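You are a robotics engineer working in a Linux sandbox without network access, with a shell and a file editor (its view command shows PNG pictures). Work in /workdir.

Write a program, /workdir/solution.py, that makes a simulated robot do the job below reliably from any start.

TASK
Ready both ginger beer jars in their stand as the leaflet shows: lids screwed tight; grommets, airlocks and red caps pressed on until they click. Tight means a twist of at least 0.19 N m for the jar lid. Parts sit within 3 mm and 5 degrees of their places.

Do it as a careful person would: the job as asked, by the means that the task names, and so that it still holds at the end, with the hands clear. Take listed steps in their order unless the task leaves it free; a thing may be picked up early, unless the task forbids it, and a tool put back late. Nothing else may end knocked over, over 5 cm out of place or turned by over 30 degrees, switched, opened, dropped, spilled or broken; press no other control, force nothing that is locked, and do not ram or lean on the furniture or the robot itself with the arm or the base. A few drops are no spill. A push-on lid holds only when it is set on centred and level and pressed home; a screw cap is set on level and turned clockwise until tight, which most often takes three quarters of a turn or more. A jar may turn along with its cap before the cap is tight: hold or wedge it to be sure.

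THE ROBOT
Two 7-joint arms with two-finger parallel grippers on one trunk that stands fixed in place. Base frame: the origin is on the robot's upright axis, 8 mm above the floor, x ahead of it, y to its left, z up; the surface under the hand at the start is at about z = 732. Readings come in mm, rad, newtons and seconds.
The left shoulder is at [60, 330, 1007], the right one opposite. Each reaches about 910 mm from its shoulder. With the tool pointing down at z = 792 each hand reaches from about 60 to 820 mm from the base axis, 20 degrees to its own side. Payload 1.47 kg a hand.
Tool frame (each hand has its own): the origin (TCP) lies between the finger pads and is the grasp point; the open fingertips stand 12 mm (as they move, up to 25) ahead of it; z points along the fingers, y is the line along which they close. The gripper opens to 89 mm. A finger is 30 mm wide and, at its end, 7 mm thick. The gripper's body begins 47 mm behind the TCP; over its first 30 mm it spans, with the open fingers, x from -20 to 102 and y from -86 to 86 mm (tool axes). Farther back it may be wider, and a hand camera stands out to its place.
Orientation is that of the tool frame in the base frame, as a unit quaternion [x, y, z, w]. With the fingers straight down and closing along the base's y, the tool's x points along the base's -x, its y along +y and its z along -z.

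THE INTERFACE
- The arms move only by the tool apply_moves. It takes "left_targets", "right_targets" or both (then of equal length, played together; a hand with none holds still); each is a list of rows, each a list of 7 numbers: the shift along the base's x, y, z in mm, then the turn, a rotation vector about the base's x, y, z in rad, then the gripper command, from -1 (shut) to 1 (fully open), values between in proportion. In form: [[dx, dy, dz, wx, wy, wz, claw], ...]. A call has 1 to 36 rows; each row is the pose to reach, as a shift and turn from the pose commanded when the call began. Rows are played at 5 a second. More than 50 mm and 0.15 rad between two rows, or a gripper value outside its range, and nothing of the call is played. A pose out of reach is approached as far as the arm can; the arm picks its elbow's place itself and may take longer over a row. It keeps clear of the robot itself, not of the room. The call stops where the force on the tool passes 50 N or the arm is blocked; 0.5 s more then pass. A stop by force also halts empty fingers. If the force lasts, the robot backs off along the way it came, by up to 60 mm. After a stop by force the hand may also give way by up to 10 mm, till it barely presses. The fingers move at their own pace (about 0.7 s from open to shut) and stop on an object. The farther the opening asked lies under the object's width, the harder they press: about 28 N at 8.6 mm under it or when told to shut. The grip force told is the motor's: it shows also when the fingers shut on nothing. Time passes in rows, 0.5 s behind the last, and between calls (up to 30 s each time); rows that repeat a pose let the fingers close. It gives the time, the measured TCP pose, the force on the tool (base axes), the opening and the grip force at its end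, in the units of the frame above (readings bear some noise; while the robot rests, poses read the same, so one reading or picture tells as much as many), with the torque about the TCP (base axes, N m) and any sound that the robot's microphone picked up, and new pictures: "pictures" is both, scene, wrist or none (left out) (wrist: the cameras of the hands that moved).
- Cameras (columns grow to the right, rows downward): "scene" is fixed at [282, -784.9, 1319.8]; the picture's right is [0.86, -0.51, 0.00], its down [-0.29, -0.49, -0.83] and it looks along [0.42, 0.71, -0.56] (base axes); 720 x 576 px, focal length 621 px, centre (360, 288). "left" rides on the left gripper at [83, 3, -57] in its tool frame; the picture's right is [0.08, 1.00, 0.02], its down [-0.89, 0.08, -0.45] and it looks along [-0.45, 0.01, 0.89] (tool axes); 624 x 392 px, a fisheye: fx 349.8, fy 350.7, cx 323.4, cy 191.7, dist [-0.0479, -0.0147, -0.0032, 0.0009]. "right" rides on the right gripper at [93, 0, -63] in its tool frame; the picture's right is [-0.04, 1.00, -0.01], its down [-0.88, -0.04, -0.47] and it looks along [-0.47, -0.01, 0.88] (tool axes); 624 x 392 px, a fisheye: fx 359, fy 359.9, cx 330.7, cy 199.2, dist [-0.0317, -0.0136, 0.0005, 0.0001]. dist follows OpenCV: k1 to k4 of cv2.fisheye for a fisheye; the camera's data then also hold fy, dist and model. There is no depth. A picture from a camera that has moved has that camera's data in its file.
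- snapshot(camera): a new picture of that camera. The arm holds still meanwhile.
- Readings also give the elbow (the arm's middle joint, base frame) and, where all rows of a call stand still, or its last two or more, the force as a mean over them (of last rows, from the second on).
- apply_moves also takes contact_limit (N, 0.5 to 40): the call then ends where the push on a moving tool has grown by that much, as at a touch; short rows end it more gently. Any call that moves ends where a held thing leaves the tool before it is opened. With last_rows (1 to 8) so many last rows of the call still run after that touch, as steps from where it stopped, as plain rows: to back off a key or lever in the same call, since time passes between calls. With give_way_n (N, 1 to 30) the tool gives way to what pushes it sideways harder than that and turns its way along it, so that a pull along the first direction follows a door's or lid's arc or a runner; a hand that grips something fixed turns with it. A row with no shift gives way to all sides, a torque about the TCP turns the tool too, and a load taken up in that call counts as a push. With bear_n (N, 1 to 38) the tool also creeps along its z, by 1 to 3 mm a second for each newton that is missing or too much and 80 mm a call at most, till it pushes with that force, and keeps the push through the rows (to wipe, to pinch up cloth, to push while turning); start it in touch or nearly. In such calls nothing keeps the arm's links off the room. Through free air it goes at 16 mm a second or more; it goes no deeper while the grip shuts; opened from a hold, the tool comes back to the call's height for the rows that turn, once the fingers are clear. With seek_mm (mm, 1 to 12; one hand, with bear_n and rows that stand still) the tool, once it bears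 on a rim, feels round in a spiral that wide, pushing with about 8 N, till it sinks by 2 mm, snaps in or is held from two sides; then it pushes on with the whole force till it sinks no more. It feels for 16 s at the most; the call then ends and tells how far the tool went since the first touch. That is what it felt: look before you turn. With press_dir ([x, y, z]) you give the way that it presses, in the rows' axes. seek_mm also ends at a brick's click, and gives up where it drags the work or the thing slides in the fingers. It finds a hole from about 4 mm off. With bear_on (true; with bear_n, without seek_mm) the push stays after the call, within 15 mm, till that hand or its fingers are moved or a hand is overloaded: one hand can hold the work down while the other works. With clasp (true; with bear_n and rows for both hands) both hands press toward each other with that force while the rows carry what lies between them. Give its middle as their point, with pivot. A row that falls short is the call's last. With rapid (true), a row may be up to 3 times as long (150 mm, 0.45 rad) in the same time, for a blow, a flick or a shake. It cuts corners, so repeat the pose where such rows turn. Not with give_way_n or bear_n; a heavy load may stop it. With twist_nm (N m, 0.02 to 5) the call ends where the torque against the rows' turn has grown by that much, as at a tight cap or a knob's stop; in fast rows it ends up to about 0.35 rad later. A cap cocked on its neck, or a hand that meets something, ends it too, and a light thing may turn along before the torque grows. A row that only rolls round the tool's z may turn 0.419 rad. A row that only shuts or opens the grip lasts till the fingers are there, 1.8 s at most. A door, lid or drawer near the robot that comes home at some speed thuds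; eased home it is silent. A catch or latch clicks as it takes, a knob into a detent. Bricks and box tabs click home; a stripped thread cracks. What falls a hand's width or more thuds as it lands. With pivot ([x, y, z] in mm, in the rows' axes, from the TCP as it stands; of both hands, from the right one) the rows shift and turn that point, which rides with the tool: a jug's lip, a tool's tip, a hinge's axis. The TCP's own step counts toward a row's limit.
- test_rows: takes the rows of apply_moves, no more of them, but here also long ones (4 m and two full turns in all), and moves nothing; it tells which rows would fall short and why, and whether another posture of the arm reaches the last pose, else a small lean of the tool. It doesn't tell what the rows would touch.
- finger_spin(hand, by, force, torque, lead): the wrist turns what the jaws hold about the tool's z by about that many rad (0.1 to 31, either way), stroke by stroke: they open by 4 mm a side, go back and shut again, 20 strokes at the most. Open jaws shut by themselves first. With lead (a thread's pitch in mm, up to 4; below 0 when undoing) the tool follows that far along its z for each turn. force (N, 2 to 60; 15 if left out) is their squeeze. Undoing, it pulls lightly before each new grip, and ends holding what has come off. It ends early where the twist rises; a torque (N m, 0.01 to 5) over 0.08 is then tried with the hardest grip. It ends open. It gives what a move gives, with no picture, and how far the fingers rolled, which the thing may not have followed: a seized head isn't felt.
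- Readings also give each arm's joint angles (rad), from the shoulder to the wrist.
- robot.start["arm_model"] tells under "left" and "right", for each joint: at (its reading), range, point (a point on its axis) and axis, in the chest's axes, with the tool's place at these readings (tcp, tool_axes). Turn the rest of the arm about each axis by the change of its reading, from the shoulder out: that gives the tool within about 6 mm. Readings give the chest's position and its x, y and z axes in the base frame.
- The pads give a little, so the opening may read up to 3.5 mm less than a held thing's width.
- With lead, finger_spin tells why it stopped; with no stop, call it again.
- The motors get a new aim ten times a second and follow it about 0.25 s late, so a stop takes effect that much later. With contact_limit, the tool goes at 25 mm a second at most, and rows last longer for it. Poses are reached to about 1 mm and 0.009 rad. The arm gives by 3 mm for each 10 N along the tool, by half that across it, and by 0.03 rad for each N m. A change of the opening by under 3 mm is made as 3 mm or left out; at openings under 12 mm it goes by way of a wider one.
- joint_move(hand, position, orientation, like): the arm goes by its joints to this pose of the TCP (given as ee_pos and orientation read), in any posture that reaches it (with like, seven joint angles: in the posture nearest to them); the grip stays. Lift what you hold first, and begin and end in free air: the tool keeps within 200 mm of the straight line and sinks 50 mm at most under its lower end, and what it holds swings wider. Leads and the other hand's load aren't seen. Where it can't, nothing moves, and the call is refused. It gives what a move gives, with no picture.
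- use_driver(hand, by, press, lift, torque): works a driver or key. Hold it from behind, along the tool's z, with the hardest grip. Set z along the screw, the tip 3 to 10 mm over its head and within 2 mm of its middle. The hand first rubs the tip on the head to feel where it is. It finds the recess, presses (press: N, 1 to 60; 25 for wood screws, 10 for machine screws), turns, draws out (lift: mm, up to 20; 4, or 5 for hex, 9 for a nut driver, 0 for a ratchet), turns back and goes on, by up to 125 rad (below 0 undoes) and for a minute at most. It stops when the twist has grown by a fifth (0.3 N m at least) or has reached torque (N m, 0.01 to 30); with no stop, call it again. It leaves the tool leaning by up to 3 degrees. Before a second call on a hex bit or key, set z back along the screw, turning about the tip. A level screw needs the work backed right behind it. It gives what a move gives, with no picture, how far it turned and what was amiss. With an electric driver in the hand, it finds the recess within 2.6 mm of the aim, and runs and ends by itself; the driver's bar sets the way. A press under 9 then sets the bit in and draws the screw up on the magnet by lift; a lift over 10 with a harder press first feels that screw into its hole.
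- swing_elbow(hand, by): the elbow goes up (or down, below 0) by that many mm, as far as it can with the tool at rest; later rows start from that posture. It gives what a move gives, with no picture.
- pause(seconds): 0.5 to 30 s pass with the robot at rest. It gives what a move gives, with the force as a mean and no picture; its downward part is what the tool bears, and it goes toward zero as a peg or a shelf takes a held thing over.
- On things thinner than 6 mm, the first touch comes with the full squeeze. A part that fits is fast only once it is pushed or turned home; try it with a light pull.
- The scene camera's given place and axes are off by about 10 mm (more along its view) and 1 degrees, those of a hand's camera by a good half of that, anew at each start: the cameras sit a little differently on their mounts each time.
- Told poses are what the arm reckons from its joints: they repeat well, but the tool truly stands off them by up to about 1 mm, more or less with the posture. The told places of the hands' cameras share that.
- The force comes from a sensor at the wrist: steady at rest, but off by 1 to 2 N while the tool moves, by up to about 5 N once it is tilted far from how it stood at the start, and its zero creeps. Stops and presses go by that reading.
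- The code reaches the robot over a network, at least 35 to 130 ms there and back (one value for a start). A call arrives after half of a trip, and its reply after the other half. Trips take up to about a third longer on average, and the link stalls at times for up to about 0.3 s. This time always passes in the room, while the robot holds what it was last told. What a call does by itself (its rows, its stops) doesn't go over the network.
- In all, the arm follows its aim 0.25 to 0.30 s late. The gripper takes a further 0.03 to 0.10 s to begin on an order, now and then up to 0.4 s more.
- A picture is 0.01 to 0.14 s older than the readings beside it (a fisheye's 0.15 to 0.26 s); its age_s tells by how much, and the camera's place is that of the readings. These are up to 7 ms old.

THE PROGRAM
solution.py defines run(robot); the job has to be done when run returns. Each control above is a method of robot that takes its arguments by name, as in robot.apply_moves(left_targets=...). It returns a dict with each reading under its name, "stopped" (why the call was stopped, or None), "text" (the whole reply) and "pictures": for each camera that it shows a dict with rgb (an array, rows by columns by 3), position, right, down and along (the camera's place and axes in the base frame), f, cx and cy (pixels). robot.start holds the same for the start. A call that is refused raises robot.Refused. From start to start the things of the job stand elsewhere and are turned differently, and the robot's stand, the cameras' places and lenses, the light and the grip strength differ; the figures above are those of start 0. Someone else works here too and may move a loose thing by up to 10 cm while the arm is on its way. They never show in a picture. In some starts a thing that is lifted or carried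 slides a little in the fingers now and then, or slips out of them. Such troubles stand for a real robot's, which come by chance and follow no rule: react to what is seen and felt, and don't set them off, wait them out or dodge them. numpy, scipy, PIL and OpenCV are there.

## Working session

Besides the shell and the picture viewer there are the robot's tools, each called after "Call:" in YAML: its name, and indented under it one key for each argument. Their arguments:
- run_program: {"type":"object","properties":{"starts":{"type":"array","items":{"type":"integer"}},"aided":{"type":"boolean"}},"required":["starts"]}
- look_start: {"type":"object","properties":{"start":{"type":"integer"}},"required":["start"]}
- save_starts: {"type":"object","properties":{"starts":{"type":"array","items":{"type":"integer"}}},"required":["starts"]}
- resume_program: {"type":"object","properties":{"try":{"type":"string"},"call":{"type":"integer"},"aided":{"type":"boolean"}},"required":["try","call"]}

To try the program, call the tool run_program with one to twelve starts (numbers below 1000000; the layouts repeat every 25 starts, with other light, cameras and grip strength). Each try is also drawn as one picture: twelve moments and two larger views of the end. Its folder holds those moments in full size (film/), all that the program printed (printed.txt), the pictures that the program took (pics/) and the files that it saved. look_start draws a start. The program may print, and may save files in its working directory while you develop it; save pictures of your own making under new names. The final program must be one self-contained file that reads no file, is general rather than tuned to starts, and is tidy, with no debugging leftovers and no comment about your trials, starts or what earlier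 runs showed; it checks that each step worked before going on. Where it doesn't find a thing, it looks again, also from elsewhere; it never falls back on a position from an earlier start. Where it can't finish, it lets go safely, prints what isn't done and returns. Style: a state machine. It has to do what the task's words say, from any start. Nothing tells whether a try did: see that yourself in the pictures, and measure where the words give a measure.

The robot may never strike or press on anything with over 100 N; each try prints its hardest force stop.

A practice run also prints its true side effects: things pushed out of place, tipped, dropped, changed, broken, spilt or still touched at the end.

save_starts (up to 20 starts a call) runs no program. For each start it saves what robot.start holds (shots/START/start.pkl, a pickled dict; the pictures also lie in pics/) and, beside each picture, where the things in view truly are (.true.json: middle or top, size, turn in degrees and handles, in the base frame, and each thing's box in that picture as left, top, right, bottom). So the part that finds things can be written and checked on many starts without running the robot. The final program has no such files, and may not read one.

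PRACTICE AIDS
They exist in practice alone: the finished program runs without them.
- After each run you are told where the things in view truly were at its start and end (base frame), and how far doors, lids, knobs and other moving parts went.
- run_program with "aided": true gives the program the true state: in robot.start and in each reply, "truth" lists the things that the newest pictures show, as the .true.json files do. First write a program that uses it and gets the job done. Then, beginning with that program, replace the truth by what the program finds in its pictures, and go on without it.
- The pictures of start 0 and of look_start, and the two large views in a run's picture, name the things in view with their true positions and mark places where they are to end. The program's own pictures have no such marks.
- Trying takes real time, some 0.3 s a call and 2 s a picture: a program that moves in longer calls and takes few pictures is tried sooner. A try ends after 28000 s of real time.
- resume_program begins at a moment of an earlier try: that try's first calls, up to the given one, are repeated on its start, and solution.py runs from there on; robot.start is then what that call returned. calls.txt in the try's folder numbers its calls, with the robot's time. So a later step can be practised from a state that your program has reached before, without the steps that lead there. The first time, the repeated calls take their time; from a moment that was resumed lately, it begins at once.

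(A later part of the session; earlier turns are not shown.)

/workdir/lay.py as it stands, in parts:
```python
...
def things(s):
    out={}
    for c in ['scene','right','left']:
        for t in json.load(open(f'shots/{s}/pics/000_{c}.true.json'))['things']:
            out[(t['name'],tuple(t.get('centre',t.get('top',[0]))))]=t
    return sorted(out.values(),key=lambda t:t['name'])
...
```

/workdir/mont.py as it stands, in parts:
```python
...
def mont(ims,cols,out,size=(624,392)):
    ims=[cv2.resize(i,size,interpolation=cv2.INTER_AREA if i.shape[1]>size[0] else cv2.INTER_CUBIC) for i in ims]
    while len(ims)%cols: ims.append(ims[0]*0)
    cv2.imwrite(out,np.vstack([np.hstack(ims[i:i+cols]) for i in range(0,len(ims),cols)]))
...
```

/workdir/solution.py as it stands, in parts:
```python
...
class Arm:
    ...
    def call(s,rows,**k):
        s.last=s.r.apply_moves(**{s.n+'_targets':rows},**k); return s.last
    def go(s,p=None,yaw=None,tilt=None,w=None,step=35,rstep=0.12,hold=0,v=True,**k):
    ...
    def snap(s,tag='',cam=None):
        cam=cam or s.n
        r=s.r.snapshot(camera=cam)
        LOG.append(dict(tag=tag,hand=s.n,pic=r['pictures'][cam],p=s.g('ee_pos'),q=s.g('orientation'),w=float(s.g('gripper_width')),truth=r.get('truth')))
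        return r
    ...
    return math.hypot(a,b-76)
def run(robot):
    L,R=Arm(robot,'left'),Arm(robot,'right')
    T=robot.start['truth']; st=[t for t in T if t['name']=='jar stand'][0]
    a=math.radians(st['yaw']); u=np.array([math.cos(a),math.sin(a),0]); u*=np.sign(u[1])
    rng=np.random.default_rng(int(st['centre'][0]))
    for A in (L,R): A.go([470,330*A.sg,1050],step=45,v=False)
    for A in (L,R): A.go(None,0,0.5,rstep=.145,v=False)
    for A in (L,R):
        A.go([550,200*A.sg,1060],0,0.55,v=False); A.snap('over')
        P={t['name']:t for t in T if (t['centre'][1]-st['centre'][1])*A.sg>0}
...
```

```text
truly, at the start (base frame, mm): jar stand middle [674.0, 88.0, 766.0], turned -79.0 degrees; starter jar middle [761.0, 300.0, 813.0], turned 57.0 degrees; glass weight middle [674.0, 253.0, 768.0], turned 144.0 degrees; airlock float middle [662.0, 328.0, 772.0], turned -111.0 degrees; starter jar middle [806.0, -49.0, 813.0], turned -44.0 degrees; glass weight middle [725.0, -60.0, 768.0], turned -30.0 degrees; airlock float middle [767.0, -175.0, 772.0], turned -59.0 degrees; jar lid middle [574.0, 253.0, 765.0], turned -132.0 degrees; grommet middle [558.0, 331.0, 765.0], turned 115.0 degrees; airlock middle [723.0, 397.0, 791.0], turned -132.0 degrees; dust cap middle [671.0, 407.0, 763.0], turned -15.0 degrees; jar lid middle [641.0, -125.0, 765.0], turned 176.0 degrees; grommet middle [666.0, -197.0, 765.0], turned 60.0 degrees; airlock middle [859.0, -122.0, 791.0], turned -45.0 degrees; dust cap middle [775.0, -227.0, 763.0], turned 177.0 degrees; parts board middle [755.0, -144.0, 759.0], turned -75.0 degrees
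truly, at the end (base frame, mm): jar stand middle [674.0, 88.0, 766.0], turned -79.0 degrees; starter jar middle [761.0, 300.0, 813.0], turned 57.0 degrees; glass weight middle [674.0, 253.0, 768.0], turned 144.0 degrees; airlock float middle [662.0, 328.0, 772.0], turned -111.0 degrees; starter jar middle [806.0, -49.0, 813.0], turned -44.0 degrees; glass weight middle [725.0, -60.0, 768.0], turned -30.0 degrees; airlock float middle [767.0, -175.0, 772.0], turned -59.0 degrees; jar lid middle [574.0, 253.0, 765.0], turned -132.0 degrees; grommet middle [558.0, 331.0, 765.0], turned 115.0 degrees; airlock middle [723.0, 397.0, 791.0], turned -132.0 degrees; dust cap middle [671.0, 407.0, 763.0], turned -15.0 degrees; jar lid middle [641.0, -125.0, 765.0], turned 176.0 degrees; grommet middle [666.0, -197.0, 765.0], turned 60.0 degrees; airlock middle [859.0, -122.0, 791.0], turned -45.0 degrees; dust cap middle [775.0, -227.0, 763.0], turned 177.0 degrees; parts board middle [653.0, 343.0, 759.0], turned -82.0 degrees
.03 -0.01] w 0.0 22.9 None
460 left t 23.6 p [631.2 310.8 929.9] err [ 0.   0.1 -0.1] [-0.002 -0.003  0.001] F [ 0.1 -0.3  0.4] T [0.05 0.02 0.01] w 30.0 0.0 None
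425 left t 26.0 p [609.2 351.1 930.4] err [0.3 0.8 0.4] [-0.003 -0.005  0.005] F [-0.1 -0.8  0.5] T [0.13 0.01 0.05] w 60.0 0.0 None
251 left t 28.8 p [537.5 314.5 929.8] err [-0.1  0.6 -0.2] [-0.001  0.003  0.001] F [-0.4  0.  -0.1] T [ 0.01 -0.05  0.02] w 14.8 0.0 None
423 left t 30.6 p [648.9 250.1 929.2] err [-0.2  0.  -0.8] [0.004 0.005 0.002] F [-0.1 -0.6 -0.2] T [ 0.07 -0.04  0.05] w 44.8 0.1 None
421 left t 32.3 p [652.1 349.9 930.1] err [-0.3 -0.1  0.1] [ 0.001  0.001 -0.001] F [-0.1 -0.4  0.3] T [ 0.06 -0.01  0.04] w 74.8 0.2 None
left t 35.9 p [655.7 316.4 918.3] err [-52.7  24.2  10.3] [-0.    -0.093  0.062] F [-0.1 -0.3  0.3] T [0.03 0.01 0.02] w 72.0 0.0 None
left t 44.5 p [618.  411.2 917.7] err [-52.9  24.4   9.7] [ 0.011 -0.09   0.064] F [ 0.3 -0.1  0. ] T [0.02 0.03 0.02] w 46.0 0.0 None
left t 52.4 p [558.9 161.7 918.7] err [-52.8  24.4  10.7] [-0.013 -0.09   0.061] F [-0.3 -0.2  0.3] T [ 0.04 -0.03  0.03] w 70.0 0.1 None
502 right t 59.0 p [ 692.9 -156.2  999.8] err [ 0.3  0.  -0.2] [-0.002 -0.002 -0.001] F [-0.2  0.   0.1] T [ 0.01 -0.03 -0.01] w 88.8 0.0 None
525 right t 61.4 p [ 701.1 -194.1  930.1] err [0.2 0.1 0.1] [-0.002 -0.002  0.002] F [ 0.  -0.2  0.3] T [0.   0.01 0.  ] w 0.0 22.4 None
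562 right t 63.8 p [ 713.4 -150.1  930.4] err [-0.   0.4  0.4] [-0.001 -0.003  0.001] F [-0.1 -0.4 -0.1] T [ 0.07 -0.02  0.  ] w 30.0 0.2 None
525 right t 66.3 p [ 680.6 -119.   930.8] err [0.3 0.3 0.8] [-0.    -0.003 -0.003] F [0.  0.1 0.1] T [-0.01 -0.01 -0.01] w 60.0 0.1 None
356 right t 68.9 p [ 623.2 -175.9  930.2] err [ 0.  -0.6  0.2] [0.002 0.    0.   ] F [-0.1 -0.5  0.1] T [ 0.06 -0.01  0.05] w 14.4 0.0 None
526 right t 71.3 p [716.6 -87.2 930.1] err [-0.1  0.1  0.1] [ 0.002  0.001 -0.003] F [ 0.  -0.2  0. ] T [0.03 0.   0.  ] w 45.6 0.0 None
524 right t 73.0 p [ 743.5 -183.9  930.4] err [ 0.3 -0.1  0.4] [ 0.002 -0.001 -0.001] F [ 0.  -0.2  0.1] T [0.03 0.01 0.01] w 75.6 0.0 None
right t 76.6 p [753.3 -54.6 908.6] err [ 0.2 -0.2  0.6] [ 0.    -0.004 -0.003] F [ 0.1 -0.1  0.2] T [0.02 0.02 0.  ] w 72.4 0.1 None
right t 85.9 p [ 805.7 -125.3  908.8] err [-0.3  0.4  0.8] [-0.004 -0.004  0.001] F [ 0.1  0.  -0.1] T [ 0.01  0.01 -0.01] w 46.4 0.1 None
right t 94.2 p [634.3  19.3 907.6] err [-0.6  0.6 -0.4] [ 0.001 -0.004  0.002] F [ 0.1 -0.1  0.2] T [0.02 0.02 0.  ] w 70.4 0.0 None

start 13: the program ran to its end; ended at 91 s after 82 calls; force stops 0; side effects: none; picture: runs/004_start13/film.png
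truly, at the start (base frame, mm): jar stand middle [683.0, -147.0, 749.0], turned -108.0 degrees; starter jar middle [799.0, 31.0, 793.0], turned -154.0 degrees; glass weight middle [715.0, 50.0, 751.0], turned 48.0 degrees; airlock float middle [716.0, 98.0, 755.0], turned -139.0 degrees; starter jar middle [720.0, -341.0, 793.0], turned 10.0 degrees; glass weight middle [629.0, -308.0, 751.0], turned -130.0 degrees; airlock float middle [604.0, -405.0, 755.0], turned 65.0 degrees; jar lid middle [612.0, 63.0, 748.0], turned -80.0 degrees; grommet middle [637.0, 161.0, 747.0], turned 0.0 degrees; airlock middle [797.0, 99.0, 773.0], turned -42.0 degrees; dust cap middle [724.0, 175.0, 746.0], turned 61.0 degrees; jar lid middle [530.0, -289.0, 748.0], turned -155.0 degrees; grommet middle [489.0, -380.0, 747.0], turned -35.0 degrees; airlock middle [653.0, -458.0, 773.0], turned 103.0 degrees; dust cap middle [559.0, -463.0, 746.0], turned 157.0 degrees; parts board middle [718.0, 108.0, 742.0], turned -100.0 degrees
truly, at the end (base frame, mm): jar stand middle [683.0, -147.0, 749.0], turned -108.0 degrees; starter jar middle [799.0, 31.0, 793.0], turned -154.0 degrees; glass weight middle [715.0, 50.0, 751.0], turned 48.0 degrees; airlock float middle [716.0, 98.0, 755.0], turned -139.0 degrees; starter jar middle [720.0, -341.0, 793.0], turned 10.0 degrees; glass weight middle [629.0, -308.0, 751.0], turned -130.0 degrees; airlock float middle [604.0, -405.0, 755.0], turned 65.0 degrees; jar lid middle [612.0, 63.0, 748.0], turned -80.0 degrees; grommet middle [637.0, 161.0, 747.0], turned 0.0 degrees; airlock middle [797.0, 99.0, 773.0], turned -42.0 degrees; dust cap middle [724.0, 175.0, 746.0], turned 61.0 degrees; jar lid middle [530.0, -289.0, 748.0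], turned -155.0 degrees; grommet middle [489.0, -380.0, 747.0], turned -35.0 degrees; airlock middle [653.0, -458.0, 773.0], turned 103.0 degrees; dust cap middle [559.0, -463.0, 746.0], turned 157.0 degrees; parts board middle [595.0, -388.0, 742.0], turned -111.0 degrees
2.5 None
548 left t 21.0 p [681.5  99.7 930.1] err [-0.8 -0.3  0.1] [-0.004  0.    -0.001] F [ 0.   0.4 -0.3] T [-0.05 -0.02 -0.01] w 30.0 0.1 None
508 left t 23.3 p [669.  145.9 930.1] err [-0.7 -0.5  0.1] [0.003 0.002 0.002] F [0.  0.3 0. ] T [-0.03  0.    0.01] w 60.0 0.0 None
333 left t 25.8 p [584.4 134.9 930.6] err [-1.  -0.9  0.6] [-0.003 -0.001 -0.001] F [0.2 0.4 0. ] T [-0.02  0.   -0.03] w 14.8 0.1 None
508 left t 27.8 p [675.3  37.7 929.5] err [-0.8 -0.6 -0.5] [ 0.004 -0.002  0.003] F [ 0.4  0.3 -0.6] T [-0.04  0.01 -0.02] w 44.8 0.0 None
506 left t 29.5 p [709.9 131.4 930.2] err [-0.9 -0.7  0.2] [-0.001  0.003  0.001] F [ 0.2  0.1 -0.1] T [ 0.    0.01 -0.01] w 74.8 0.1 None
left t 32.7 p [745.3  31.7 886.3] err [-0.6  0.   0.3] [ 0.003  0.002 -0.001] F [ 0.3  0.  -0.2] T [0.02 0.   0.  ] w 70.0 0.0 None
left t 40.7 p [743.7 103.8 885.5] err [-0.4 -0.3 -0.5] [-0.002  0.004  0.006] F [-0.1 -0.2  0. ] T [ 0.03 -0.02  0.01] w 44.8 0.1 None
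left t 48.5 p [665.1 -59.1 885.8] err [-0.8 -0.2 -0.2] [-0.    -0.003  0.001] F [0.  0.2 0. ] T [-0.02 -0.01  0.01] w 70.0 0.0 None
347 right t 56.1 p [ 544.  -364.  1000.1] err [-0.5 -0.3  0.1] [0.001 0.    0.002] F [ 0.6  1.  -1.1] T [-0.12  0.02 -0.08] w 88.8 0.0 None
367 right t 58.5 p [ 539.6 -402.7  930.3] err [-0.3 -0.1  0.3] [0.003 0.001 0.001] F [ 0.   0.7 -0.5] T [-0.06 -0.02 -0.05] w 0.0 22.0 None
403 right t 60.8 p [ 570.6 -365.5  930.1] err [0.2 0.  0.1] [ 0.001  0.003 -0.001] F [ 0.2  0.4 -0.7] T [-0.04  0.01 -0.03] w 30.0 0.0 None
367 right t 63.1 p [ 545.7 -324.6  930.6] err [ 0.4 -0.   0.6] [ 0.001 -0.    -0.002] F [ 0.8  0.2 -1.2] T [-0.08  0.06 -0.06] w 60.0 0.1 None
183 right t 65.6 p [ 467.1 -358.   929.5] err [-0.3  0.4 -0.5] [-0.004 -0.002  0.003] F [ 0.4  1.  -1.4] T [-0.1  -0.09 -0.11] w 15.2 0.1 None
362 right t 67.5 p [ 589.8 -306.8  929.7] err [-0.3 -0.  -0.3] [-0.003 -0.002 -0.001] F [ 0.3  0.8 -0.9] T [-0.11 -0.02 -0.07] w 45.2 0.1 None
359 right t 69.0 p [ 582.6 -406.7  930. ] err [-0.6 -0.2  0. ] [-0.    -0.002 -0.003] F [ 0.4  0.9 -0.9] T [-0.1   0.   -0.07] w 75.2 0.1 None
right t 73.1 p [ 668.8 -354.7  886.3] err [0.1 0.  0.3] [-0.002 -0.002 -0.001] F [ 0.3  0.8 -0.7] T [-0.07 -0.01 -0.05] w 70.4 0.0 None
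right t 82.0 p [ 606.1 -432.7  886.4] err [-0.4 -0.3  0.4] [ 0.004 -0.003  0.003] F [ 0.6  0.6 -1.2] T [-0.1   0.03 -0.06] w 45.2 0.0 None
right t 89.0 p [ 614.4 -194.9  886.2] err [-0.7 -0.2  0.2] [-0.003  0.     0.   ] F [ 0.3  0.6 -0.7] T [-0.06  0.01 -0.04] w 70.4 0.1 None

start 15: the program ran to its end; ended at 86 s after 82 calls; force stops 0; side effects: none; picture: runs/004_start15/film.png
truly, at the start (base frame, mm): jar stand middle [692.0, -12.0, 754.0], turned -79.0 degrees; starter jar middle [730.0, 185.0, 799.0], turned 6.0 degrees; glass weight middle [647.0, 197.0, 756.0], turned 42.0 degrees; airlock float middle [699.0, 288.0, 760.0], turned 54.0 degrees; starter jar middle [764.0, -198.0, 799.0], turned 81.0 degrees; glass weight middle [687.0, -195.0, 756.0], turned -145.0 degrees; airlock float middle [688.0, -273.0, 760.0], turned 163.0 degrees; jar lid middle [553.0, 232.0, 753.0], turned 73.0 degrees; grommet middle [592.0, 315.0, 753.0], turned 150.0 degrees; airlock middle [761.0, 270.0, 779.0], turned 159.0 degrees; dust cap middle [722.0, 349.0, 752.0], turned -120.0 degrees; jar lid middle [616.0, -189.0, 753.0], turned -5.0 degrees; grommet middle [587.0, -285.0, 753.0], turned -23.0 degrees; airlock middle [769.0, -306.0, 779.0], turned -75.0 degrees; dust cap middle [713.0, -310.0, 752.0], turned -26.0 degrees; parts board middle [679.0, 265.0, 747.0], turned -105.0 degrees
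truly, at the end (base frame, mm): jar stand middle [692.0, -12.0, 754.0], turned -79.0 degrees; starter jar middle [730.0, 185.0, 799.0], turned 6.0 degrees; glass weight middle [647.0, 197.0, 756.0], turned 42.0 degrees; airlock float middle [699.0, 288.0, 760.0], turned 54.0 degrees; starter jar middle [764.0, -198.0, 799.0], turned 81.0 degrees; glass weight middle [687.0, -195.0, 756.0], turned -145.0 degrees; airlock float middle [688.0, -273.0, 760.0], turned 163.0 degrees; jar lid middle [553.0, 232.0, 753.0], turned 73.0 degrees; grommet middle [592.0, 315.0, 753.0], turned 150.0 degrees; airlock middle [761.0, 270.0, 779.0], turned 159.0 degrees; dust cap middle [722.0, 349.0, 752.0], turned -120.0 degrees; jar lid middle [616.0, -189.0, 753.0], turned -5.0 degrees; grommet middle [587.0, -285.0, 753.0], turned -23.0 degrees; airlock middle [769.0, -306.0, 779.0], turned -75.0 degrees; dust cap middle [713.0, -310.0, 752.0], turned -26.0 degrees; parts board middle [679.0, 265.0, 747.0], turned -105.0 degrees
0.2] [-0.003 -0.003  0.001] F [ 0.2 -0.5 -0.7] T [0.06 0.01 0.02] w 30.1 0.0 None
437 left t 21.6 p [622.  309.2 930.2] err [ 0.3 -0.1  0.2] [-0.001 -0.001 -0.002] F [ 0.3 -0.1 -0.4] T [ 0.    0.02 -0.02] w 59.9 0.1 None
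260 left t 25.1 p [544.  278.1 930. ] err [-0.3 -0.2  0. ] [-0.    -0.     0.004] F [ 0.1  0.1 -0.5] T [-0.01 -0.04 -0.02] w 14.4 0.0 None
435 left t 26.9 p [654.6 205.9 930.1] err [ 0.2 -0.3  0.1] [0.    0.    0.001] F [ 0.3 -0.5 -0.3] T [0.07 0.02 0.01] w 45.5 0.0 None
433 left t 28.4 p [665.  305.9 930.2] err [-0.1  0.2  0.2] [0.    0.    0.001] F [-0.3 -0.2 -0.7] T [ 0.02 -0.08  0.  ] w 75.6 0.0 None
left t 31.6 p [683.7 210.4 893.4] err [0.4 0.  0.4] [ 0.002 -0.002 -0.001] F [ 0.8 -0.6  0. ] T [0.07 0.09 0.01] w 71.6 0.0 None
left t 39.5 p [708.1 275.5 892.5] err [-0.1 -0.3 -0.5] [ 0.002 -0.003  0.001] F [ 0.  -0.2 -0.4] T [ 0.03 -0.02  0.01] w 45.5 0.2 None
left t 46.7 p [641.8  69.3 892.8] err [-0.   0.4 -0.2] [-0.    -0.002  0.003] F [ 0.7 -0.5 -0.5] T [ 0.06  0.08 -0.02] w 70.4 0.0 None
437 right t 52.1 p [ 473.  -331.4 1047.6] err [-167.4  -84.6   47.6] [-0.352  0.174  1.928] F [ 0.2 -0.2 -0.2] T [0.03 0.02 0.01] w 88.7 0.1 None
460 right t 54.5 p [ 476.3 -370.3  977.8] err [-167.7  -84.5   47.8] [-0.37  -0.129  1.932] F [ 0.1 -0.2 -0.2] T [ 0.04  0.02 -0.01] w 0.0 22.3 None
497 right t 56.6 p [ 495.8 -332.1  977.5] err [-169.   -88.7   47.5] [0.103 0.231 2.028] F [ 0.2 -0.5 -0.2] T [ 0.09  0.03 -0.02] w 30.1 0.1 None
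460 right t 57.5 p [ 495.7 -332.3  977.5] err [-137.2 -123.8   47.5] [-0.026  0.467  2.829] F [ 0.  -0.3 -0.1] T [ 0.06  0.   -0.02] w 59.9 0.0 None
283 right t 60.0 p [ 427.6 -381.3  977.5] err [-137.9 -123.7   47.5] [-1.169  0.196  2.613] F [ 0.5 -0.2 -0.1] T [ 0.04  0.07 -0.03] w 15.1 0.1 None
458 right t 61.8 p [ 534.9 -305.6  977.6] err [-138.1 -124.    47.6] [-0.353  0.312  2.827] F [-0.1 -0.3 -0.2] T [ 0.05  0.01 -0.04] w 45.2 0.1 None
456 right t 63.5 p [ 549.6 -404.8  977.8] err [-137.6 -124.2   47.8] [-0.35   0.306  2.829] F [ 0.1 -0.1 -0.2] T [ 0.03  0.02 -0.04] w 75.2 0.1 None
right t 66.9 p [ 582.  -351.2  940.5] err [-137.6 -124.    47.5] [-0.334  0.209  2.837] F [ 0.2 -0.3 -0.3] T [ 0.06  0.03 -0.06] w 71.3 0.0 None
right t 75.4 p [ 578.6 -440.1  941. ] err [-138.3 -123.5   48. ] [-0.232  0.321  2.843] F [ 0.4 -0.2 -0.2] T [ 0.06  0.05 -0.06] w 45.2 0.1 None
right t 82.9 p [ 514.8 -204.8  940.6] err [-138.  -123.8   47.6] [-0.293  0.255  2.837] F [ 0.3  0.  -0.3] T [ 0.02  0.07 -0.05] w 70.0 0.1 None

start 18: the program ran to its end; ended at 88 s after 82 calls; force stops 0; side effects: none; picture: runs/004_start18/film.png
truly, at the start (base frame, mm): jar stand middle [645.0, -202.0, 758.0], turned -102.0 degrees; starter jar middle [778.0, -60.0, 802.0], turned -106.0 degrees; glass weight middle [706.0, 23.0, 760.0], turned 140.0 degrees; airlock float middle [726.0, 67.0, 764.0], turned -154.0 degrees; starter jar middle [646.0, -396.0, 802.0], turned 143.0 degrees; glass weight middle [575.0, -336.0, 760.0], turned 48.0 degrees; airlock float middle [571.0, -457.0, 764.0], turned 127.0 degrees; jar lid middle [627.0, 77.0, 757.0], turned 31.0 degrees; grommet middle [659.0, 118.0, 756.0], turned -140.0 degrees; airlock middle [818.0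, 28.0, 782.0], turned 124.0 degrees; dust cap middle [769.0, 134.0, 755.0], turned -105.0 degrees; jar lid middle [515.0, -353.0, 757.0], turned -10.0 degrees; grommet middle [494.0, -407.0, 756.0], turned -74.0 degrees; airlock middle [633.0, -478.0, 782.0], turned 162.0 degrees; dust cap middle [566.0, -519.0, 755.0], turned -52.0 degrees; parts board middle [741.0, 71.0, 751.0], turned -122.0 degrees
truly, at the end (base frame, mm): jar stand middle [645.0, -202.0, 758.0], turned -102.0 degrees; starter jar middle [778.0, -60.0, 802.0], turned -106.0 degrees; glass weight middle [706.0, 23.0, 760.0], turned 140.0 degrees; airlock float middle [726.0, 67.0, 764.0], turned -154.0 degrees; starter jar middle [646.0, -396.0, 802.0], turned 143.0 degrees; glass weight middle [575.0, -336.0, 760.0], turned 48.0 degrees; airlock float middle [571.0, -457.0, 764.0], turned 127.0 degrees; jar lid middle [627.0, 77.0, 757.0], turned 31.0 degrees; grommet middle [659.0, 118.0, 756.0], turned -140.0 degrees; airlock middle [818.0, 28.0, 782.0], turned 124.0 degrees; dust cap middle [769.0, 134.0, 755.0], turned -105.0 degrees; jar lid middle [515.0, -353.0, 757.0], turned -10.0 degrees; grommet middle [494.0, -407.0, 756.0], turned -74.0 degrees; airlock middle [633.0, -478.0, 782.0], turned 162.0 degrees; dust cap middle [566.0, -519.0, 755.0], turned -52.0 degrees; parts board middle [568.0, -431.0, 751.0], turned -104.0 degrees
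] err [0.6 0.5 0.1] [-0.003  0.004 -0.   ] F [ 0.  -0.1 -0.3] T [ 0.01 -0.03  0.  ] w 30.0 0.1 None
529 left t 22.2 p [686.2 125.1 930.5] err [ 0.1 -0.3  0.5] [-0. -0. -0.] F [-0.2  0.3 -0.3] T [-0.05 -0.04  0.  ] w 60.0 0.1 None
357 left t 24.8 p [603.6 116.2 930.5] err [-0.7  0.5  0.5] [-0.001  0.006 -0.002] F [ 0.1 -0.1 -0.5] T [ 0.   -0.05 -0.01] w 14.8 0.0 None
529 left t 26.6 p [690.5  17.3 929.7] err [ 0.2 -0.  -0.3] [ 0.001 -0.    -0.002] F [-0.1 -0.2 -0.1] T [ 0.03 -0.01  0.  ] w 44.8 0.1 None
527 left t 28.3 p [727.  110.7 930.2] err [0.1 0.3 0.2] [-0.001 -0.002 -0.003] F [ 0.2 -0.1  0. ] T [ 0.02  0.03 -0.01] w 75.6 0.1 None
left t 32.1 p [739.2 -23.2 894.3] err [0.1 0.6 0.3] [-0.003 -0.002 -0.003] F [ 0.   0.1 -0.1] T [-0.02 -0.02 -0.02] w 68.8 0.0 None
left t 40.8 p [776.4  61.4 894.2] err [-0.3 -0.   0.2] [ 0.001 -0.002 -0.002] F [0.3 0.1 0. ] T [-0.01  0.02 -0.04] w 43.6 0.0 None
left t 48.7 p [ 609.6 -127.2  894.7] err [0.2 0.5 0.7] [-0.    -0.002  0.003] F [0.  0.  0.1] T [ 0.01 -0.01 -0.02] w 69.6 0.0 None
332 right t 55.9 p [ 442.1 -540.2  989.4] err [ -79.3 -130.1  -10.6] [-0.25   0.275  2.078] F [ 0.1  0.2 -0.5] T [-0.01  0.02  0.01] w 88.8 0.1 None
351 right t 58.2 p [ 433.2 -577.8  919.7] err [ -79.6 -129.6  -10.3] [-0.377  0.018  2.078] F [ 0.2 -0.2  0. ] T [ 0.03  0.02 -0.01] w 0.0 19.0 None
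385 right t 60.6 p [ 464.9 -543.8  919.7] err [ -79.8 -129.6  -10.3] [0.26  0.19  2.087] F [ 0.1 -0.2 -0.6] T [0.04 0.05 0.  ] w 30.0 0.0 None
351 right t 61.8 p [ 461.8 -537.   919.2] err [ -64.3 -165.6  -10.8] [0.183 0.398 2.776] F [ 0.2  0.  -0.7] T [0.03 0.05 0.  ] w 60.0 0.0 None
169 right t 64.4 p [ 383.4 -562.8  918.8] err [ -64.6 -165.4  -11.2] [-0.948  0.536  2.591] F [ 0.5 -0.1  0.1] T [ 0.01  0.07 -0.01] w 14.8 0.1 None
345 right t 66.2 p [ 507.6 -523.6  919.2] err [ -65.  -165.5  -10.8] [-0.148  0.401  2.777] F [ 0.4 -0.3  0. ] T [ 0.04  0.05 -0.01] w 44.8 0.0 None
343 right t 67.8 p [ 490.8 -622.6  919.6] err [ -64.7 -166.   -10.4] [-0.151  0.401  2.777] F [0.4 0.  0.1] T [0.   0.04 0.  ] w 74.8 0.1 None
right t 71.5 p [ 505.  -579.7  891.8] err [ -88.  -179.4   -2.2] [-0.196  0.361  2.843] F [ 0.2 -0.1  0.3] T [ 0.03  0.   -0.01] w 68.8 0.0 None
right t 79.0 p [ 493.  -649.6  892. ] err [ -87.4 -178.8   -2. ] [-0.117  0.389  2.844] F [ 0.4 -0.2  0. ] T [ 0.04  0.05 -0.01] w 43.6 0.1 None
right t 85.9 p [ 494.2 -428.9  891.9] err [ -87.7 -179.4   -2.1] [-0.171  0.368  2.838] F [ 0.5 -0.2  0. ] T [ 0.03  0.08 -0.02] w 69.6 0.0 None

start 23: the program ran to its end; ended at 90 s after 82 calls; force stops 0; side effects: none; picture: runs/004_start23/film.png
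truly, at the start (base frame, mm): jar stand middle [641.0, -178.0, 755.0], turned -144.0 degrees; starter jar middle [764.0, 9.0, 797.0], turned -106.0 degrees; glass weight middle [701.0, -3.0, 756.0], turned -79.0 degrees; airlock float middle [694.0, 60.0, 760.0], turned -13.0 degrees; starter jar middle [656.0, -346.0, 797.0], turned -79.0 degrees; glass weight middle [565.0, -357.0, 756.0], turned -10.0 degrees; airlock float middle [593.0, -415.0, 760.0], turned 23.0 degrees; jar lid middle [627.0, 36.0, 754.0], turned -94.0 degrees; grommet middle [634.0, 114.0, 753.0], turned -162.0 degrees; airlock middle [773.0, 87.0, 778.0], turned -163.0 degrees; dust cap middle [732.0, 131.0, 752.0], turned 3.0 degrees; jar lid middle [493.0, -351.0, 754.0], turned -16.0 degrees; grommet middle [497.0, -410.0, 753.0], turned -13.0 degrees; airlock middle [643.0, -447.0, 778.0], turned -42.0 degrees; dust cap middle [604.0, -485.0, 752.0], turned -3.0 degrees; parts board middle [584.0, -428.0, 748.0], turned -95.0 degrees
truly, at the end (base frame, mm): jar stand middle [641.0, -178.0, 755.0], turned -144.0 degrees; starter jar middle [764.0, 9.0, 797.0], turned -106.0 degrees; glass weight middle [701.0, -3.0, 756.0], turned -79.0 degrees; airlock float middle [694.0, 60.0, 760.0], turned -13.0 degrees; starter jar middle [656.0, -346.0, 797.0], turned -79.0 degrees; glass weight middle [565.0, -357.0, 756.0], turned -10.0 degrees; airlock float middle [593.0, -415.0, 760.0], turned 23.0 degrees; jar lid middle [627.0, 36.0, 754.0], turned -94.0 degrees; grommet middle [634.0, 114.0, 753.0], turned -162.0 degrees; airlock middle [773.0, 87.0, 778.0], turned -163.0 degrees; dust cap middle [732.0, 131.0, 752.0], turned 3.0 degrees; jar lid middle [493.0, -351.0, 754.0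], turned -16.0 degrees; grommet middle [497.0, -410.0, 753.0], turned -13.0 degrees; airlock middle [643.0, -447.0, 778.0], turned -42.0 degrees; dust cap middle [604.0, -485.0, 752.0], turned -3.0 degrees; parts board middle [584.0, -428.0, 748.0], turned -95.0 degrees
.02  0.01 -0.01] w 0.0 22.5 None
558 left t 21.4 p [678.3  60.9 929.8] err [ 0.3  0.3 -0.2] [-0.005 -0.001 -0.004] F [0.1 0.1 0.2] T [ 0.    0.02 -0.01] w 29.9 0.1 None
519 left t 23.9 p [669.1 107.6 929.3] err [-0.3  0.7 -0.7] [ 0.001 -0.002  0.002] F [0.6 0.3 0.3] T [-0.01  0.08 -0.04] w 60.1 0.1 None
346 left t 26.5 p [585.9 100.2 930. ] err [-0.4 -0.4  0. ] [-0.005  0.002 -0.   ] F [ 0.1 -0.1  0.4] T [0.03 0.06 0.01] w 14.8 0.3 None
520 left t 28.1 p [ 6.698e+02 -9.000e-01  9.297e+02] err [ 0.1  0.3 -0.3] [-0.003 -0.003  0.003] F [0.  0.1 0. ] T [-0.01  0.01 -0.01] w 44.7 0.1 None
518 left t 29.7 p [709.3  90.9 930. ] err [-0.3  0.5  0. ] [-0.003 -0.003  0.003] F [0.1 0.  0.2] T [ 0.01  0.02 -0.01] w 75.7 0.1 None
left t 33.5 p [711.4  15.8 888.1] err [0.2 1.  0.1] [-0.004 -0.    -0.   ] F [0.3 0.4 0.3] T [-0.06  0.05 -0.03] w 67.6 0.1 None
left t 41.2 p [729.3 118.1 888.2] err [-0.2  0.6  0.2] [-0.001 -0.003 -0.   ] F [0.2 0.1 0. ] T [ 0.    0.03 -0.01] w 43.7 0.1 None
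left t 48.7 p [ 635.3 -120.6  887.7] err [ 0.3  0.7 -0.3] [ 0.003 -0.003  0.002] F [ 0.2 -0.1 -0.1] T [0.   0.03 0.  ] w 69.7 0.0 None
336 right t 56.1 p [ 527.8 -396.6 1000.3] err [-0.4  0.3  0.3] [ 0.001 -0.007 -0.   ] F [0.6 0.7 0.1] T [-0.06  0.04 -0.05] w 88.9 0.1 None
355 right t 58.3 p [ 520.4 -435.   929.7] err [-0.3  0.3 -0.3] [ 0.003 -0.001  0.001] F [0.2 0.2 0.4] T [-0.02  0.02  0.  ] w 0.0 22.1 None
390 right t 60.6 p [ 552.8 -399.9  930.3] err [0.3 0.5 0.3] [-0.002  0.001 -0.001] F [0.4 0.4 0.1] T [-0.04  0.05 -0.01] w 29.9 0.0 None
355 right t 62.8 p [ 531.9 -357.3  929.9] err [ 0.1  0.7 -0.1] [ 0.001 -0.006  0.005] F [ 0.4  0.2 -0.1] T [-0.02  0.04 -0.03] w 60.1 0.1 None
172 right t 65.2 p [ 453.7 -385.6  930.6] err [0.3 0.6 0.6] [ 0.002 -0.002 -0.001] F [0.4 0.5 0.2] T [-0.01  0.02 -0.05] w 15.1 0.0 None
349 right t 67.0 p [ 578.1 -343.   930.3] err [0.3 0.4 0.3] [-0.001 -0.003 -0.001] F [0.7 0.2 0.4] T [-0.01  0.09 -0.01] w 45.2 0.1 None
347 right t 68.4 p [ 563.4 -442.4  929.3] err [-0.2 -0.  -0.7] [ 0.001 -0.003 -0.   ] F [0.5 0.4 0.1] T [-0.03  0.04 -0.04] w 75.1 0.0 None
right t 72.2 p [ 602.9 -346.3  888.1] err [ 0.  -0.   0.1] [ 0.001 -0.002 -0.   ] F [0.4 0.6 0.2] T [-0.04  0.04 -0.02] w 68.1 0.0 None
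right t 80.1 p [ 590.8 -456.6  888.1] err [0.  0.2 0.1] [0.002 0.003 0.002] F [ 0.6  0.3 -0.2] T [-0.02  0.03 -0.01] w 43.9 0.0 None
right t 87.9 p [ 552.1 -223.1  888.6] err [0.3 0.1 0.6] [-0.002 -0.002 -0.001] F [0.4 0.4 0.3] T [-0.06  0.05 -0.03] w 69.9 0.1 None
```

```bash
cd /workdir && python3 -c "
import pickle
for s in range(25):
    st=pickle.load(open(f'shots/{s}/start.pkl','rb')); print(s,[round(x,1) for x in st['left_joint angles']],[round(x,1) for x in st['right_joint angles']], '' if st['left_orientation']==st['right_orientation']==[0,1,0,0] else (st['left_orientation'],st['right_orientation']))
"
python3 - <<'E'
s=open('/workdir/solution.py').read()
s=s.replace("s.last=s.r.apply_moves(**{s.n+'_targets':rows},**k); return s.last","s.last=s.r.apply_moves(**{s.n+'_targets':rows},**k); print([l for l in s.last['text'].split('\\n') if not l.startswith(('left_','right_','chest','clock','left joints','right joints'))], s.last[s.n+'_joint angles']); return s.last")
s=s.replace("def run(robot):","def run(robot):\n    sys.stdout=open('out.txt','w',buffering=1)")
s=s.replace("        r=s.r.snapshot(camera=cam)","        return\n        r=s.r.snapshot(camera=cam)")
open('/workdir/solution.py','w').write(s)
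E
```

```text
0 [0.9, -0.3, -0.2, 2.1, -0.1, 1.4, -2.5] [1.4, -0.8, -1.1, 2.1, -0.7, 1.5, -2.6] 
1 [0.4, -0.0, 0.1, 1.9, 0.0, 1.3, -2.6] [1.3, -0.9, -1.0, 2.1, -0.7, 1.6, -2.6] ([0.0, 1.0, 0.001, 0.002], [0.0, 1.0, 0.0, 0.003])
2 [1.0, -0.5, -0.4, 2.1, -0.2, 1.5, -2.4] [1.1, -0.2, -0.6, 2.0, -0.1, 1.4, -2.6] ([0.0, 1.0, 0.0, -0.001], [0.0, 1.0, -0.001, -0.001])
3 [-0.2, 0.3, 0.5, 1.6, -0.1, 1.2, -2.8] [1.1, -0.7, -0.6, 2.2, -0.4, 1.5, -2.5] ([-0.001, 1.0, 0.0, 0.0], [0.0, 1.0, 0.001, 0.001])
4 [1.2, -0.5, -0.7, 2.1, -0.3, 1.5, -2.5] [0.6, -0.1, -0.1, 1.9, -0.0, 1.3, -2.6] ([0.0, 1.0, 0.0, 0.0], [0.0, 1.0, 0.0, -0.001])
5 [1.3, -0.4, -0.8, 2.1, -0.3, 1.3, -2.5] [1.1, -0.3, -0.6, 2.1, -0.2, 1.4, -2.6] 
6 [1.2, -0.5, -0.7, 2.1, -0.3, 1.4, -2.5] [1.1, -0.4, -0.6, 2.1, -0.3, 1.4, -2.5] 
7 [0.7, -0.1, -0.2, 2.0, -0.0, 1.3, -2.6] [1.6, -0.7, -0.9, 2.1, -0.5, 1.5, -2.3] ([-0.001, 1.0, -0.002, 0.001], [0.001, 1.0, 0.0, 0.0])
8 [1.2, -0.5, -0.7, 2.1, -0.3, 1.4, -2.5] [1.1, -0.2, -0.6, 2.0, -0.1, 1.4, -2.6] ([0.001, 1.0, -0.001, 0.0], [0.0, 1.0, 0.0, 0.0])
9 [1.6, -0.7, -0.9, 2.0, -0.5, 1.6, -2.3] [0.6, -0.1, -0.1, 1.9, -0.0, 1.3, -2.6] ([0.001, 1.0, 0.0, 0.0], [0.001, 1.0, 0.0, 0.0])
10 [0.6, -0.3, -0.4, 2.2, -0.1, 1.2, -2.8] [-0.3, 0.1, -0.3, 1.8, 0.0, 1.3, 2.5] ([-0.001, 1.0, 0.0, -0.001], [0.0, 1.0, 0.0, 0.0])
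11 [1.2, -0.5, -0.7, 2.2, -0.4, 1.4, -2.5] [0.8, -0.1, -0.3, 2.1, -0.1, 1.2, -2.6] ([0.001, 1.0, 0.0, 0.0], [0.001, 1.0, 0.001, 0.001])
12 [1.3, -0.4, -0.7, 2.1, -0.3, 1.4, -2.5] [1.6, -0.7, -0.8, 2.0, -0.5, 1.6, -2.3] ([0.0, 1.0, 0.002, 0.0], [0.0, 1.0, 0.001, 0.001])
13 [0.8, -0.1, -0.3, 2.1, -0.0, 1.2, -2.6] [1.1, -0.6, -0.6, 2.2, -0.4, 1.4, -2.5] ([0.001, 1.0, 0.0, 0.0], [0.0, 1.0, 0.0, 0.0])
14 [0.8, -0.3, -0.2, 2.0, -0.1, 1.4, -2.5] [1.6, -0.7, -1.0, 2.1, -0.6, 1.4, -2.4] ([0.0, 1.0, 0.0, 0.0], [0.001, 1.0, 0.0, 0.0])
15 [1.2, -0.5, -0.7, 2.1, -0.3, 1.5, -2.5] [-0.7, -0.3, -0.1, 2.2, -0.0, 1.2, 2.4] ([0.0, 1.0, 0.0, 0.0], [-0.001, 1.0, 0.0, 0.0])
16 [1.5, -0.8, -0.8, 2.1, -0.5, 1.7, -2.3] [-0.8, -0.3, 0.2, 2.0, 0.1, 1.4, 2.5] ([-0.001, 1.0, -0.001, -0.001], [0.001, 1.0, 0.001, 0.002])
17 [0.4, 0.0, 0.1, 1.9, 0.0, 1.2, -2.6] [1.5, -0.7, -1.1, 2.0, -0.6, 1.5, -2.5] ([0.001, 1.0, 0.0, 0.0], [0.001, 1.0, 0.0, 0.0])
18 [0.4, 0.1, 0.2, 1.9, -0.0, 1.2, -2.5] [-1.1, -0.8, 0.7, 2.2, 0.4, 1.6, 2.6] ([0.001, 1.0, 0.0, 0.0], [0.0, 1.0, 0.001, 0.0])
19 [0.8, -0.2, -0.4, 2.1, -0.1, 1.2, -2.6] [1.6, -0.6, -1.0, 2.1, -0.5, 1.4, -2.4] ([0.0, 1.0, 0.0, 0.0], [0.0, 1.0, 0.001, 0.0])
20 [0.6, -0.2, 0.0, 1.9, 0.0, 1.4, -2.5] [1.4, -0.8, -0.9, 2.1, -0.6, 1.6, -2.5] 
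21 [1.2, -0.7, -0.7, 2.2, -0.4, 1.5, -2.5] [1.2, -0.3, -0.6, 2.1, -0.2, 1.3, -2.6] ([0.001, 1.0, 0.003, 0.001], [0.0, 1.0, 0.0, 0.0])
22 [0.4, -0.3, -0.1, 2.3, -0.0, 1.2, -2.9] [0.5, -0.1, 0.1, 2.0, 0.0, 1.2, -2.6] ([0.002, 1.0, 0.001, -0.001], [0.0, 1.0, 0.0, 0.0])
23 [0.2, 0.2, 0.4, 1.5, -0.1, 1.5, -2.5] [1.4, -0.8, -0.9, 2.1, -0.6, 1.5, -2.5] ([0.0, 1.0, 0.0, 0.0], [0.0, 1.0, 0.0, 0.001])
24 [1.3, -0.5, -0.7, 2.1, -0.3, 1.4, -2.5] [1.6, -0.7, -0.9, 2.0, -0.5, 1.6, -2.3] ([0.0, 1.0, -0.001, 0.001], [0.0, 1.0, 0.0, 0.0])
```

Call:
run_program:
  starts: [7]
  aided: true

```text
start 7: the program ran to its end; ended at 89 s after 44 calls; force stops 0; side effects: none; picture: runs/005_start7/film.png
truly, at the start (base frame, mm): jar stand middle [757.0, -62.0, 763.0], turned -123.0 degrees; starter jar middle [750.0, 143.0, 806.0], turned -80.0 degrees; glass weight middle [686.0, 150.0, 764.0], turned -40.0 degrees; airlock float middle [702.0, 192.0, 768.0], turned 148.0 degrees; starter jar middle [773.0, -260.0, 806.0], turned 142.0 degrees; glass weight middle [678.0, -236.0, 764.0], turned -61.0 degrees; airlock float middle [650.0, -290.0, 768.0], turned 35.0 degrees; jar lid middle [598.0, 136.0, 762.0], turned -94.0 degrees; grommet middle [624.0, 205.0, 761.0], turned -99.0 degrees; airlock middle [765.0, 246.0, 786.0], turned -68.0 degrees; dust cap middle [693.0, 290.0, 760.0], turned 147.0 degrees; jar lid middle [590.0, -198.0, 762.0], turned 159.0 degrees; grommet middle [573.0, -278.0, 761.0], turned 28.0 degrees; airlock middle [741.0, -324.0, 786.0], turned 128.0 degrees; dust cap middle [670.0, -354.0, 760.0], turned 124.0 degrees; parts board middle [694.0, 210.0, 755.0], turned -93.0 degrees
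truly, at the end (base frame, mm): jar stand middle [757.0, -62.0, 763.0], turned -123.0 degrees; starter jar middle [750.0, 143.0, 806.0], turned -80.0 degrees; glass weight middle [686.0, 150.0, 764.0], turned -40.0 degrees; airlock float middle [702.0, 192.0, 768.0], turned 148.0 degrees; starter jar middle [773.0, -260.0, 806.0], turned 142.0 degrees; glass weight middle [678.0, -236.0, 764.0], turned -61.0 degrees; airlock float middle [650.0, -290.0, 768.0], turned 35.0 degrees; jar lid middle [598.0, 136.0, 762.0], turned -94.0 degrees; grommet middle [624.0, 205.0, 761.0], turned -99.0 degrees; airlock middle [765.0, 246.0, 786.0], turned -68.0 degrees; dust cap middle [693.0, 290.0, 760.0], turned 147.0 degrees; jar lid middle [590.0, -198.0, 762.0], turned 159.0 degrees; grommet middle [573.0, -278.0, 761.0], turned 28.0 degrees; airlock middle [741.0, -324.0, 786.0], turned 128.0 degrees; dust cap middle [670.0, -354.0, 760.0], turned 124.0 degrees; parts board middle [694.0, 210.0, 755.0], turned -93.0 degrees
```

```bash
cd /workdir && grep -v '^left t\|^right t' runs/005_start7/out.txt | head -32 | cut -c1-330
```

```text
[] [0.466, -0.258, -0.408, 2.049, -0.103, 1.33, -3.047]
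[] [1.503, -0.768, -1.077, 2.0, -0.656, 1.571, -2.567]
[] [-0.113, -0.606, 0.098, 2.534, 0.108, 0.71, -0.084]
[] [0.415, -0.646, -0.358, 2.524, -0.361, 0.752, 0.274]
[] [-0.164, -0.295, 0.436, 2.26, -0.049, 0.623, 0.323]
440 [] [-0.159, 0.075, 0.387, 2.063, -0.056, 0.504, 0.042]
462 [] [0.155, 0.271, 0.267, 1.923, -0.709, 0.789, 1.449]
498 [] [-0.197, 0.368, 0.471, 1.794, -0.23, 0.773, 0.152]
462 [] [-0.766, 0.382, 0.887, 1.96, 0.201, 0.651, -1.122]
289 [] [-1.236, 0.14, 1.67, 2.539, 0.927, -0.316, -0.857]
461 [] [-0.187, 0.986, 1.215, 1.223, 1.897, -1.107, -2.374]
459 [] [-0.403, 1.004, 1.267, 1.232, 1.943, -1.079, -2.573]
['left hand out of reach, approached as far as the arm can: row 2 (row 2: the arm is stretched; short by 16.0 mm and 0.035 rad)'] [0.037, 1.236, 1.22, 0.452, 1.908, -1.314, -2.852]
[] [-0.574, 0.84, 1.246, 1.569, 2.04, -0.806, -2.635]
[] [-0.461, 1.044, 1.342, 1.262, 2.108, -1.108, -3.056]
[] [-0.613, 0.644, 1.295, 1.822, 2.185, -0.857, -2.436]
[] [-0.721, 0.688, 1.279, 1.765, 2.176, -0.876, -2.492]
['left hand out of reach, approached as far as the arm can: row 5 (row 5: joint 7 at its end (1 is at the shoulder); short by 16.0 mm and 0.017 rad)'] [-0.342, 1.239, 1.45, 0.766, 1.855, -1.3, -3.067]
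[] [-0.852, 1.061, 1.518, 1.611, 1.84, -0.972, -2.707]
[] [-0.494, 1.0, 1.353, 1.422, 1.861, -1.164, -2.313]
[] [-0.808, 1.127, 1.538, 1.443, 1.929, -1.175, -2.936]
['left hand out of reach, approached as far as the arm can: row 10 (row 10: the arm is stretched; short by 32.0 mm and 0.017 rad)'] [0.244, 1.285, 1.353, 0.407, 1.723, -1.175, -2.866]
[] [-0.229, 1.152, 1.435, 1.189, 1.812, -1.075, -2.786]
['the left forearm leant on something, up to 47 N', 'stops so far: 1', 'stopped in row 9 (left hand): the arm was blocked (forearm on something outside); the commanded pose is now the measured one'] [-1.162, 0.794, 1.85, 2.103, 1.974, -0.979, -2.337]
['the left forearm leant on something, up to 12 N', 'stops so far: 1'] [0.478, -0.269, -0.161, 2.25, -0.339, 0.654, 0.527]
408 ['the left forearm leant on something, up to 11 N', 'stops so far: 1'] [0.476, -0.047, -0.368, 2.192, -0.035, 0.489, 0.026]
430 ['the left forearm leant on something, up to 11 N', 'stops so far: 1'] [0.319, 0.176, -0.426, 2.054, 0.735, 0.778, -1.494]
465 ['the left forearm leant on something, up to 11 N', 'stops so far: 1'] [0.672, 0.271, -0.607, 1.943, 0.232, 0.735, -0.159]
430 ['the left forearm leant on something, up to 12 N', 'stops so far: 1'] [1.194, 0.251, -0.951, 2.089, -0.346, 0.642, 1.232]
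254 ['the left forearm leant on something, up to 19 N', 'stops so far: 1'] [1.138, -0.26, -1.206, 2.473, -1.922, 0.058, 1.635]
427 ['the left forearm leant on something, up to 19 N', 'stops so far: 1'] [2.332, -0.412, -2.066, 2.049, -0.841, 0.504, 0.698]
425 ['the left forearm leant on something, up to 15 N', 'stops so far: 1'] [2.086, -0.447, -2.009, 2.066, -0.761, 0.464, 0.445]
```

```bash
cd /workdir && cat > cam0.py <<'E'
import numpy as np, cv2, pickle, math
from scipy.spatial.transform import Rotation as Rot
class View:
    def __init__(s,e):
        p=e['pic']; s.rgb=p['rgb']; s.k=np.array(p['dist']); s.f=np.array([p['f'],p['fy']]); s.c=np.array([p['cx'],p['cy']])
        s.C=np.array(p['position']); s.R=np.column_stack([p['right'],p['down'],p['along']])
        s.tp=e['p']; s.tR=Rot.from_quat(e['q']).as_matrix(); s.w=e['w']; s.e=e
    def proj(s,P):
        q=(np.asarray(P,float)-s.C)@s.R; r=np.hypot(q[...,0],q[...,1])+1e-9; t=np.arctan2(r,q[...,2]); t2=t*t
        d=t*(1+t2*(s.k[0]+t2*(s.k[1]+t2*(s.k[2]+t2*s.k[3]))))
        return q[...,:2]*(d/r)[...,None]*s.f+s.c
def load(run): return pickle.load(open(f'/workdir/runs/{run}/log.pkl','rb'))
E
cat > t1.py <<'E'
from cam0 import *; from lay import things; from mont import mont
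ims=[]
for s,h in [(0,'left'),(3,'left'),(3,'right'),(5,'right'),(7,'right'),(11,'right'),(13,'left'),(15,'left'),(18,'left'),(23,'right')]:
    L=load(f'004_start{s}'); T=things(s); st=[t for t in T if t['name']=='jar stand'][0]; sg=1 if h=='left' else -1
    P={t['name']:t for t in T if (t['centre'][1]-st['centre'][1])*sg>0}
    for e in L:
        if e['hand']==h and e['tag'] in P:
            v=View(e); u=v.proj(P[e['tag']]['centre']); r=100 if 'starter' in e['tag'] else 60
            ims.append(cv2.getRectSubPix(v.rgb,(2*r,2*r),tuple(map(float,u)))[...,::-1])
    v=[View(e) for e in L if e['hand']==h]
    ims.append(v[2].rgb[272:392,270:390,::-1])
    m=np.array([x.tR.T@(x.C-x.tp) for x in v]); print(s,h,m.mean(0).round(1),m.std(0).round(2),v[0].f,v[0].c,(v[0].tR.T@v[0].R)[:,2].round(2),v[0].rgb.shape)
mont(ims,10,'v/m.png',(180,180))
E
python3 t1.py
```

```text
0 left [ 83.4   3.3 -55.1] [0.29 0.33 0.42] [349.8 350.7] [323.4 191.7] [-0.45  0.02  0.89] (392, 624, 3)
3 left [ 89.5   4.8 -57.7] [0.21 0.28 0.29] [358.3 359.3] [307.3 192.4] [-0.49  0.03  0.87] (392, 624, 3)
3 right [ 90.8  -4.7 -59.3] [0.18 0.38 0.21] [340.6 341.5] [321.3 198. ] [-0.54  0.02  0.84] (392, 624, 3)
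5 right [ 87.6   2.9 -62.6] [0.15 0.17 0.24] [368.6 369.6] [310.  207.8] [-0.49 -0.06  0.87] (392, 624, 3)
7 right [ 91.6   2.2 -60.4] [0.18 0.21 0.23] [366.8 367.8] [324.6 196.1] [-0.5  -0.04  0.86] (392, 624, 3)
11 right [ 87.2   0.  -63. ] [0.15 0.23 0.27] [357.5 358.4] [313.8 200.2] [-0.48 -0.04  0.88] (392, 624, 3)
13 left [ 87.9   2.9 -58. ] [0.24 0.29 0.24] [340.8 341.7] [314.7 203.2] [-0.5  -0.05  0.86] (392, 624, 3)
15 left [ 91.6  -5.5 -59. ] [0.27 0.26 0.25] [350.4 351.3] [318.9 200.5] [-0.46 -0.02  0.89] (392, 624, 3)
18 left [ 90.6  -5.9 -59.2] [0.18 0.28 0.43] [341.7 342.6] [314.8 205.6] [-0.49 -0.    0.87] (392, 624, 3)
23 right [ 87.4  -1.8 -57.6] [0.16 0.22 0.22] [333.8 334.6] [317.2 184.2] [-0.49 -0.04  0.87] (392, 624, 3)
```

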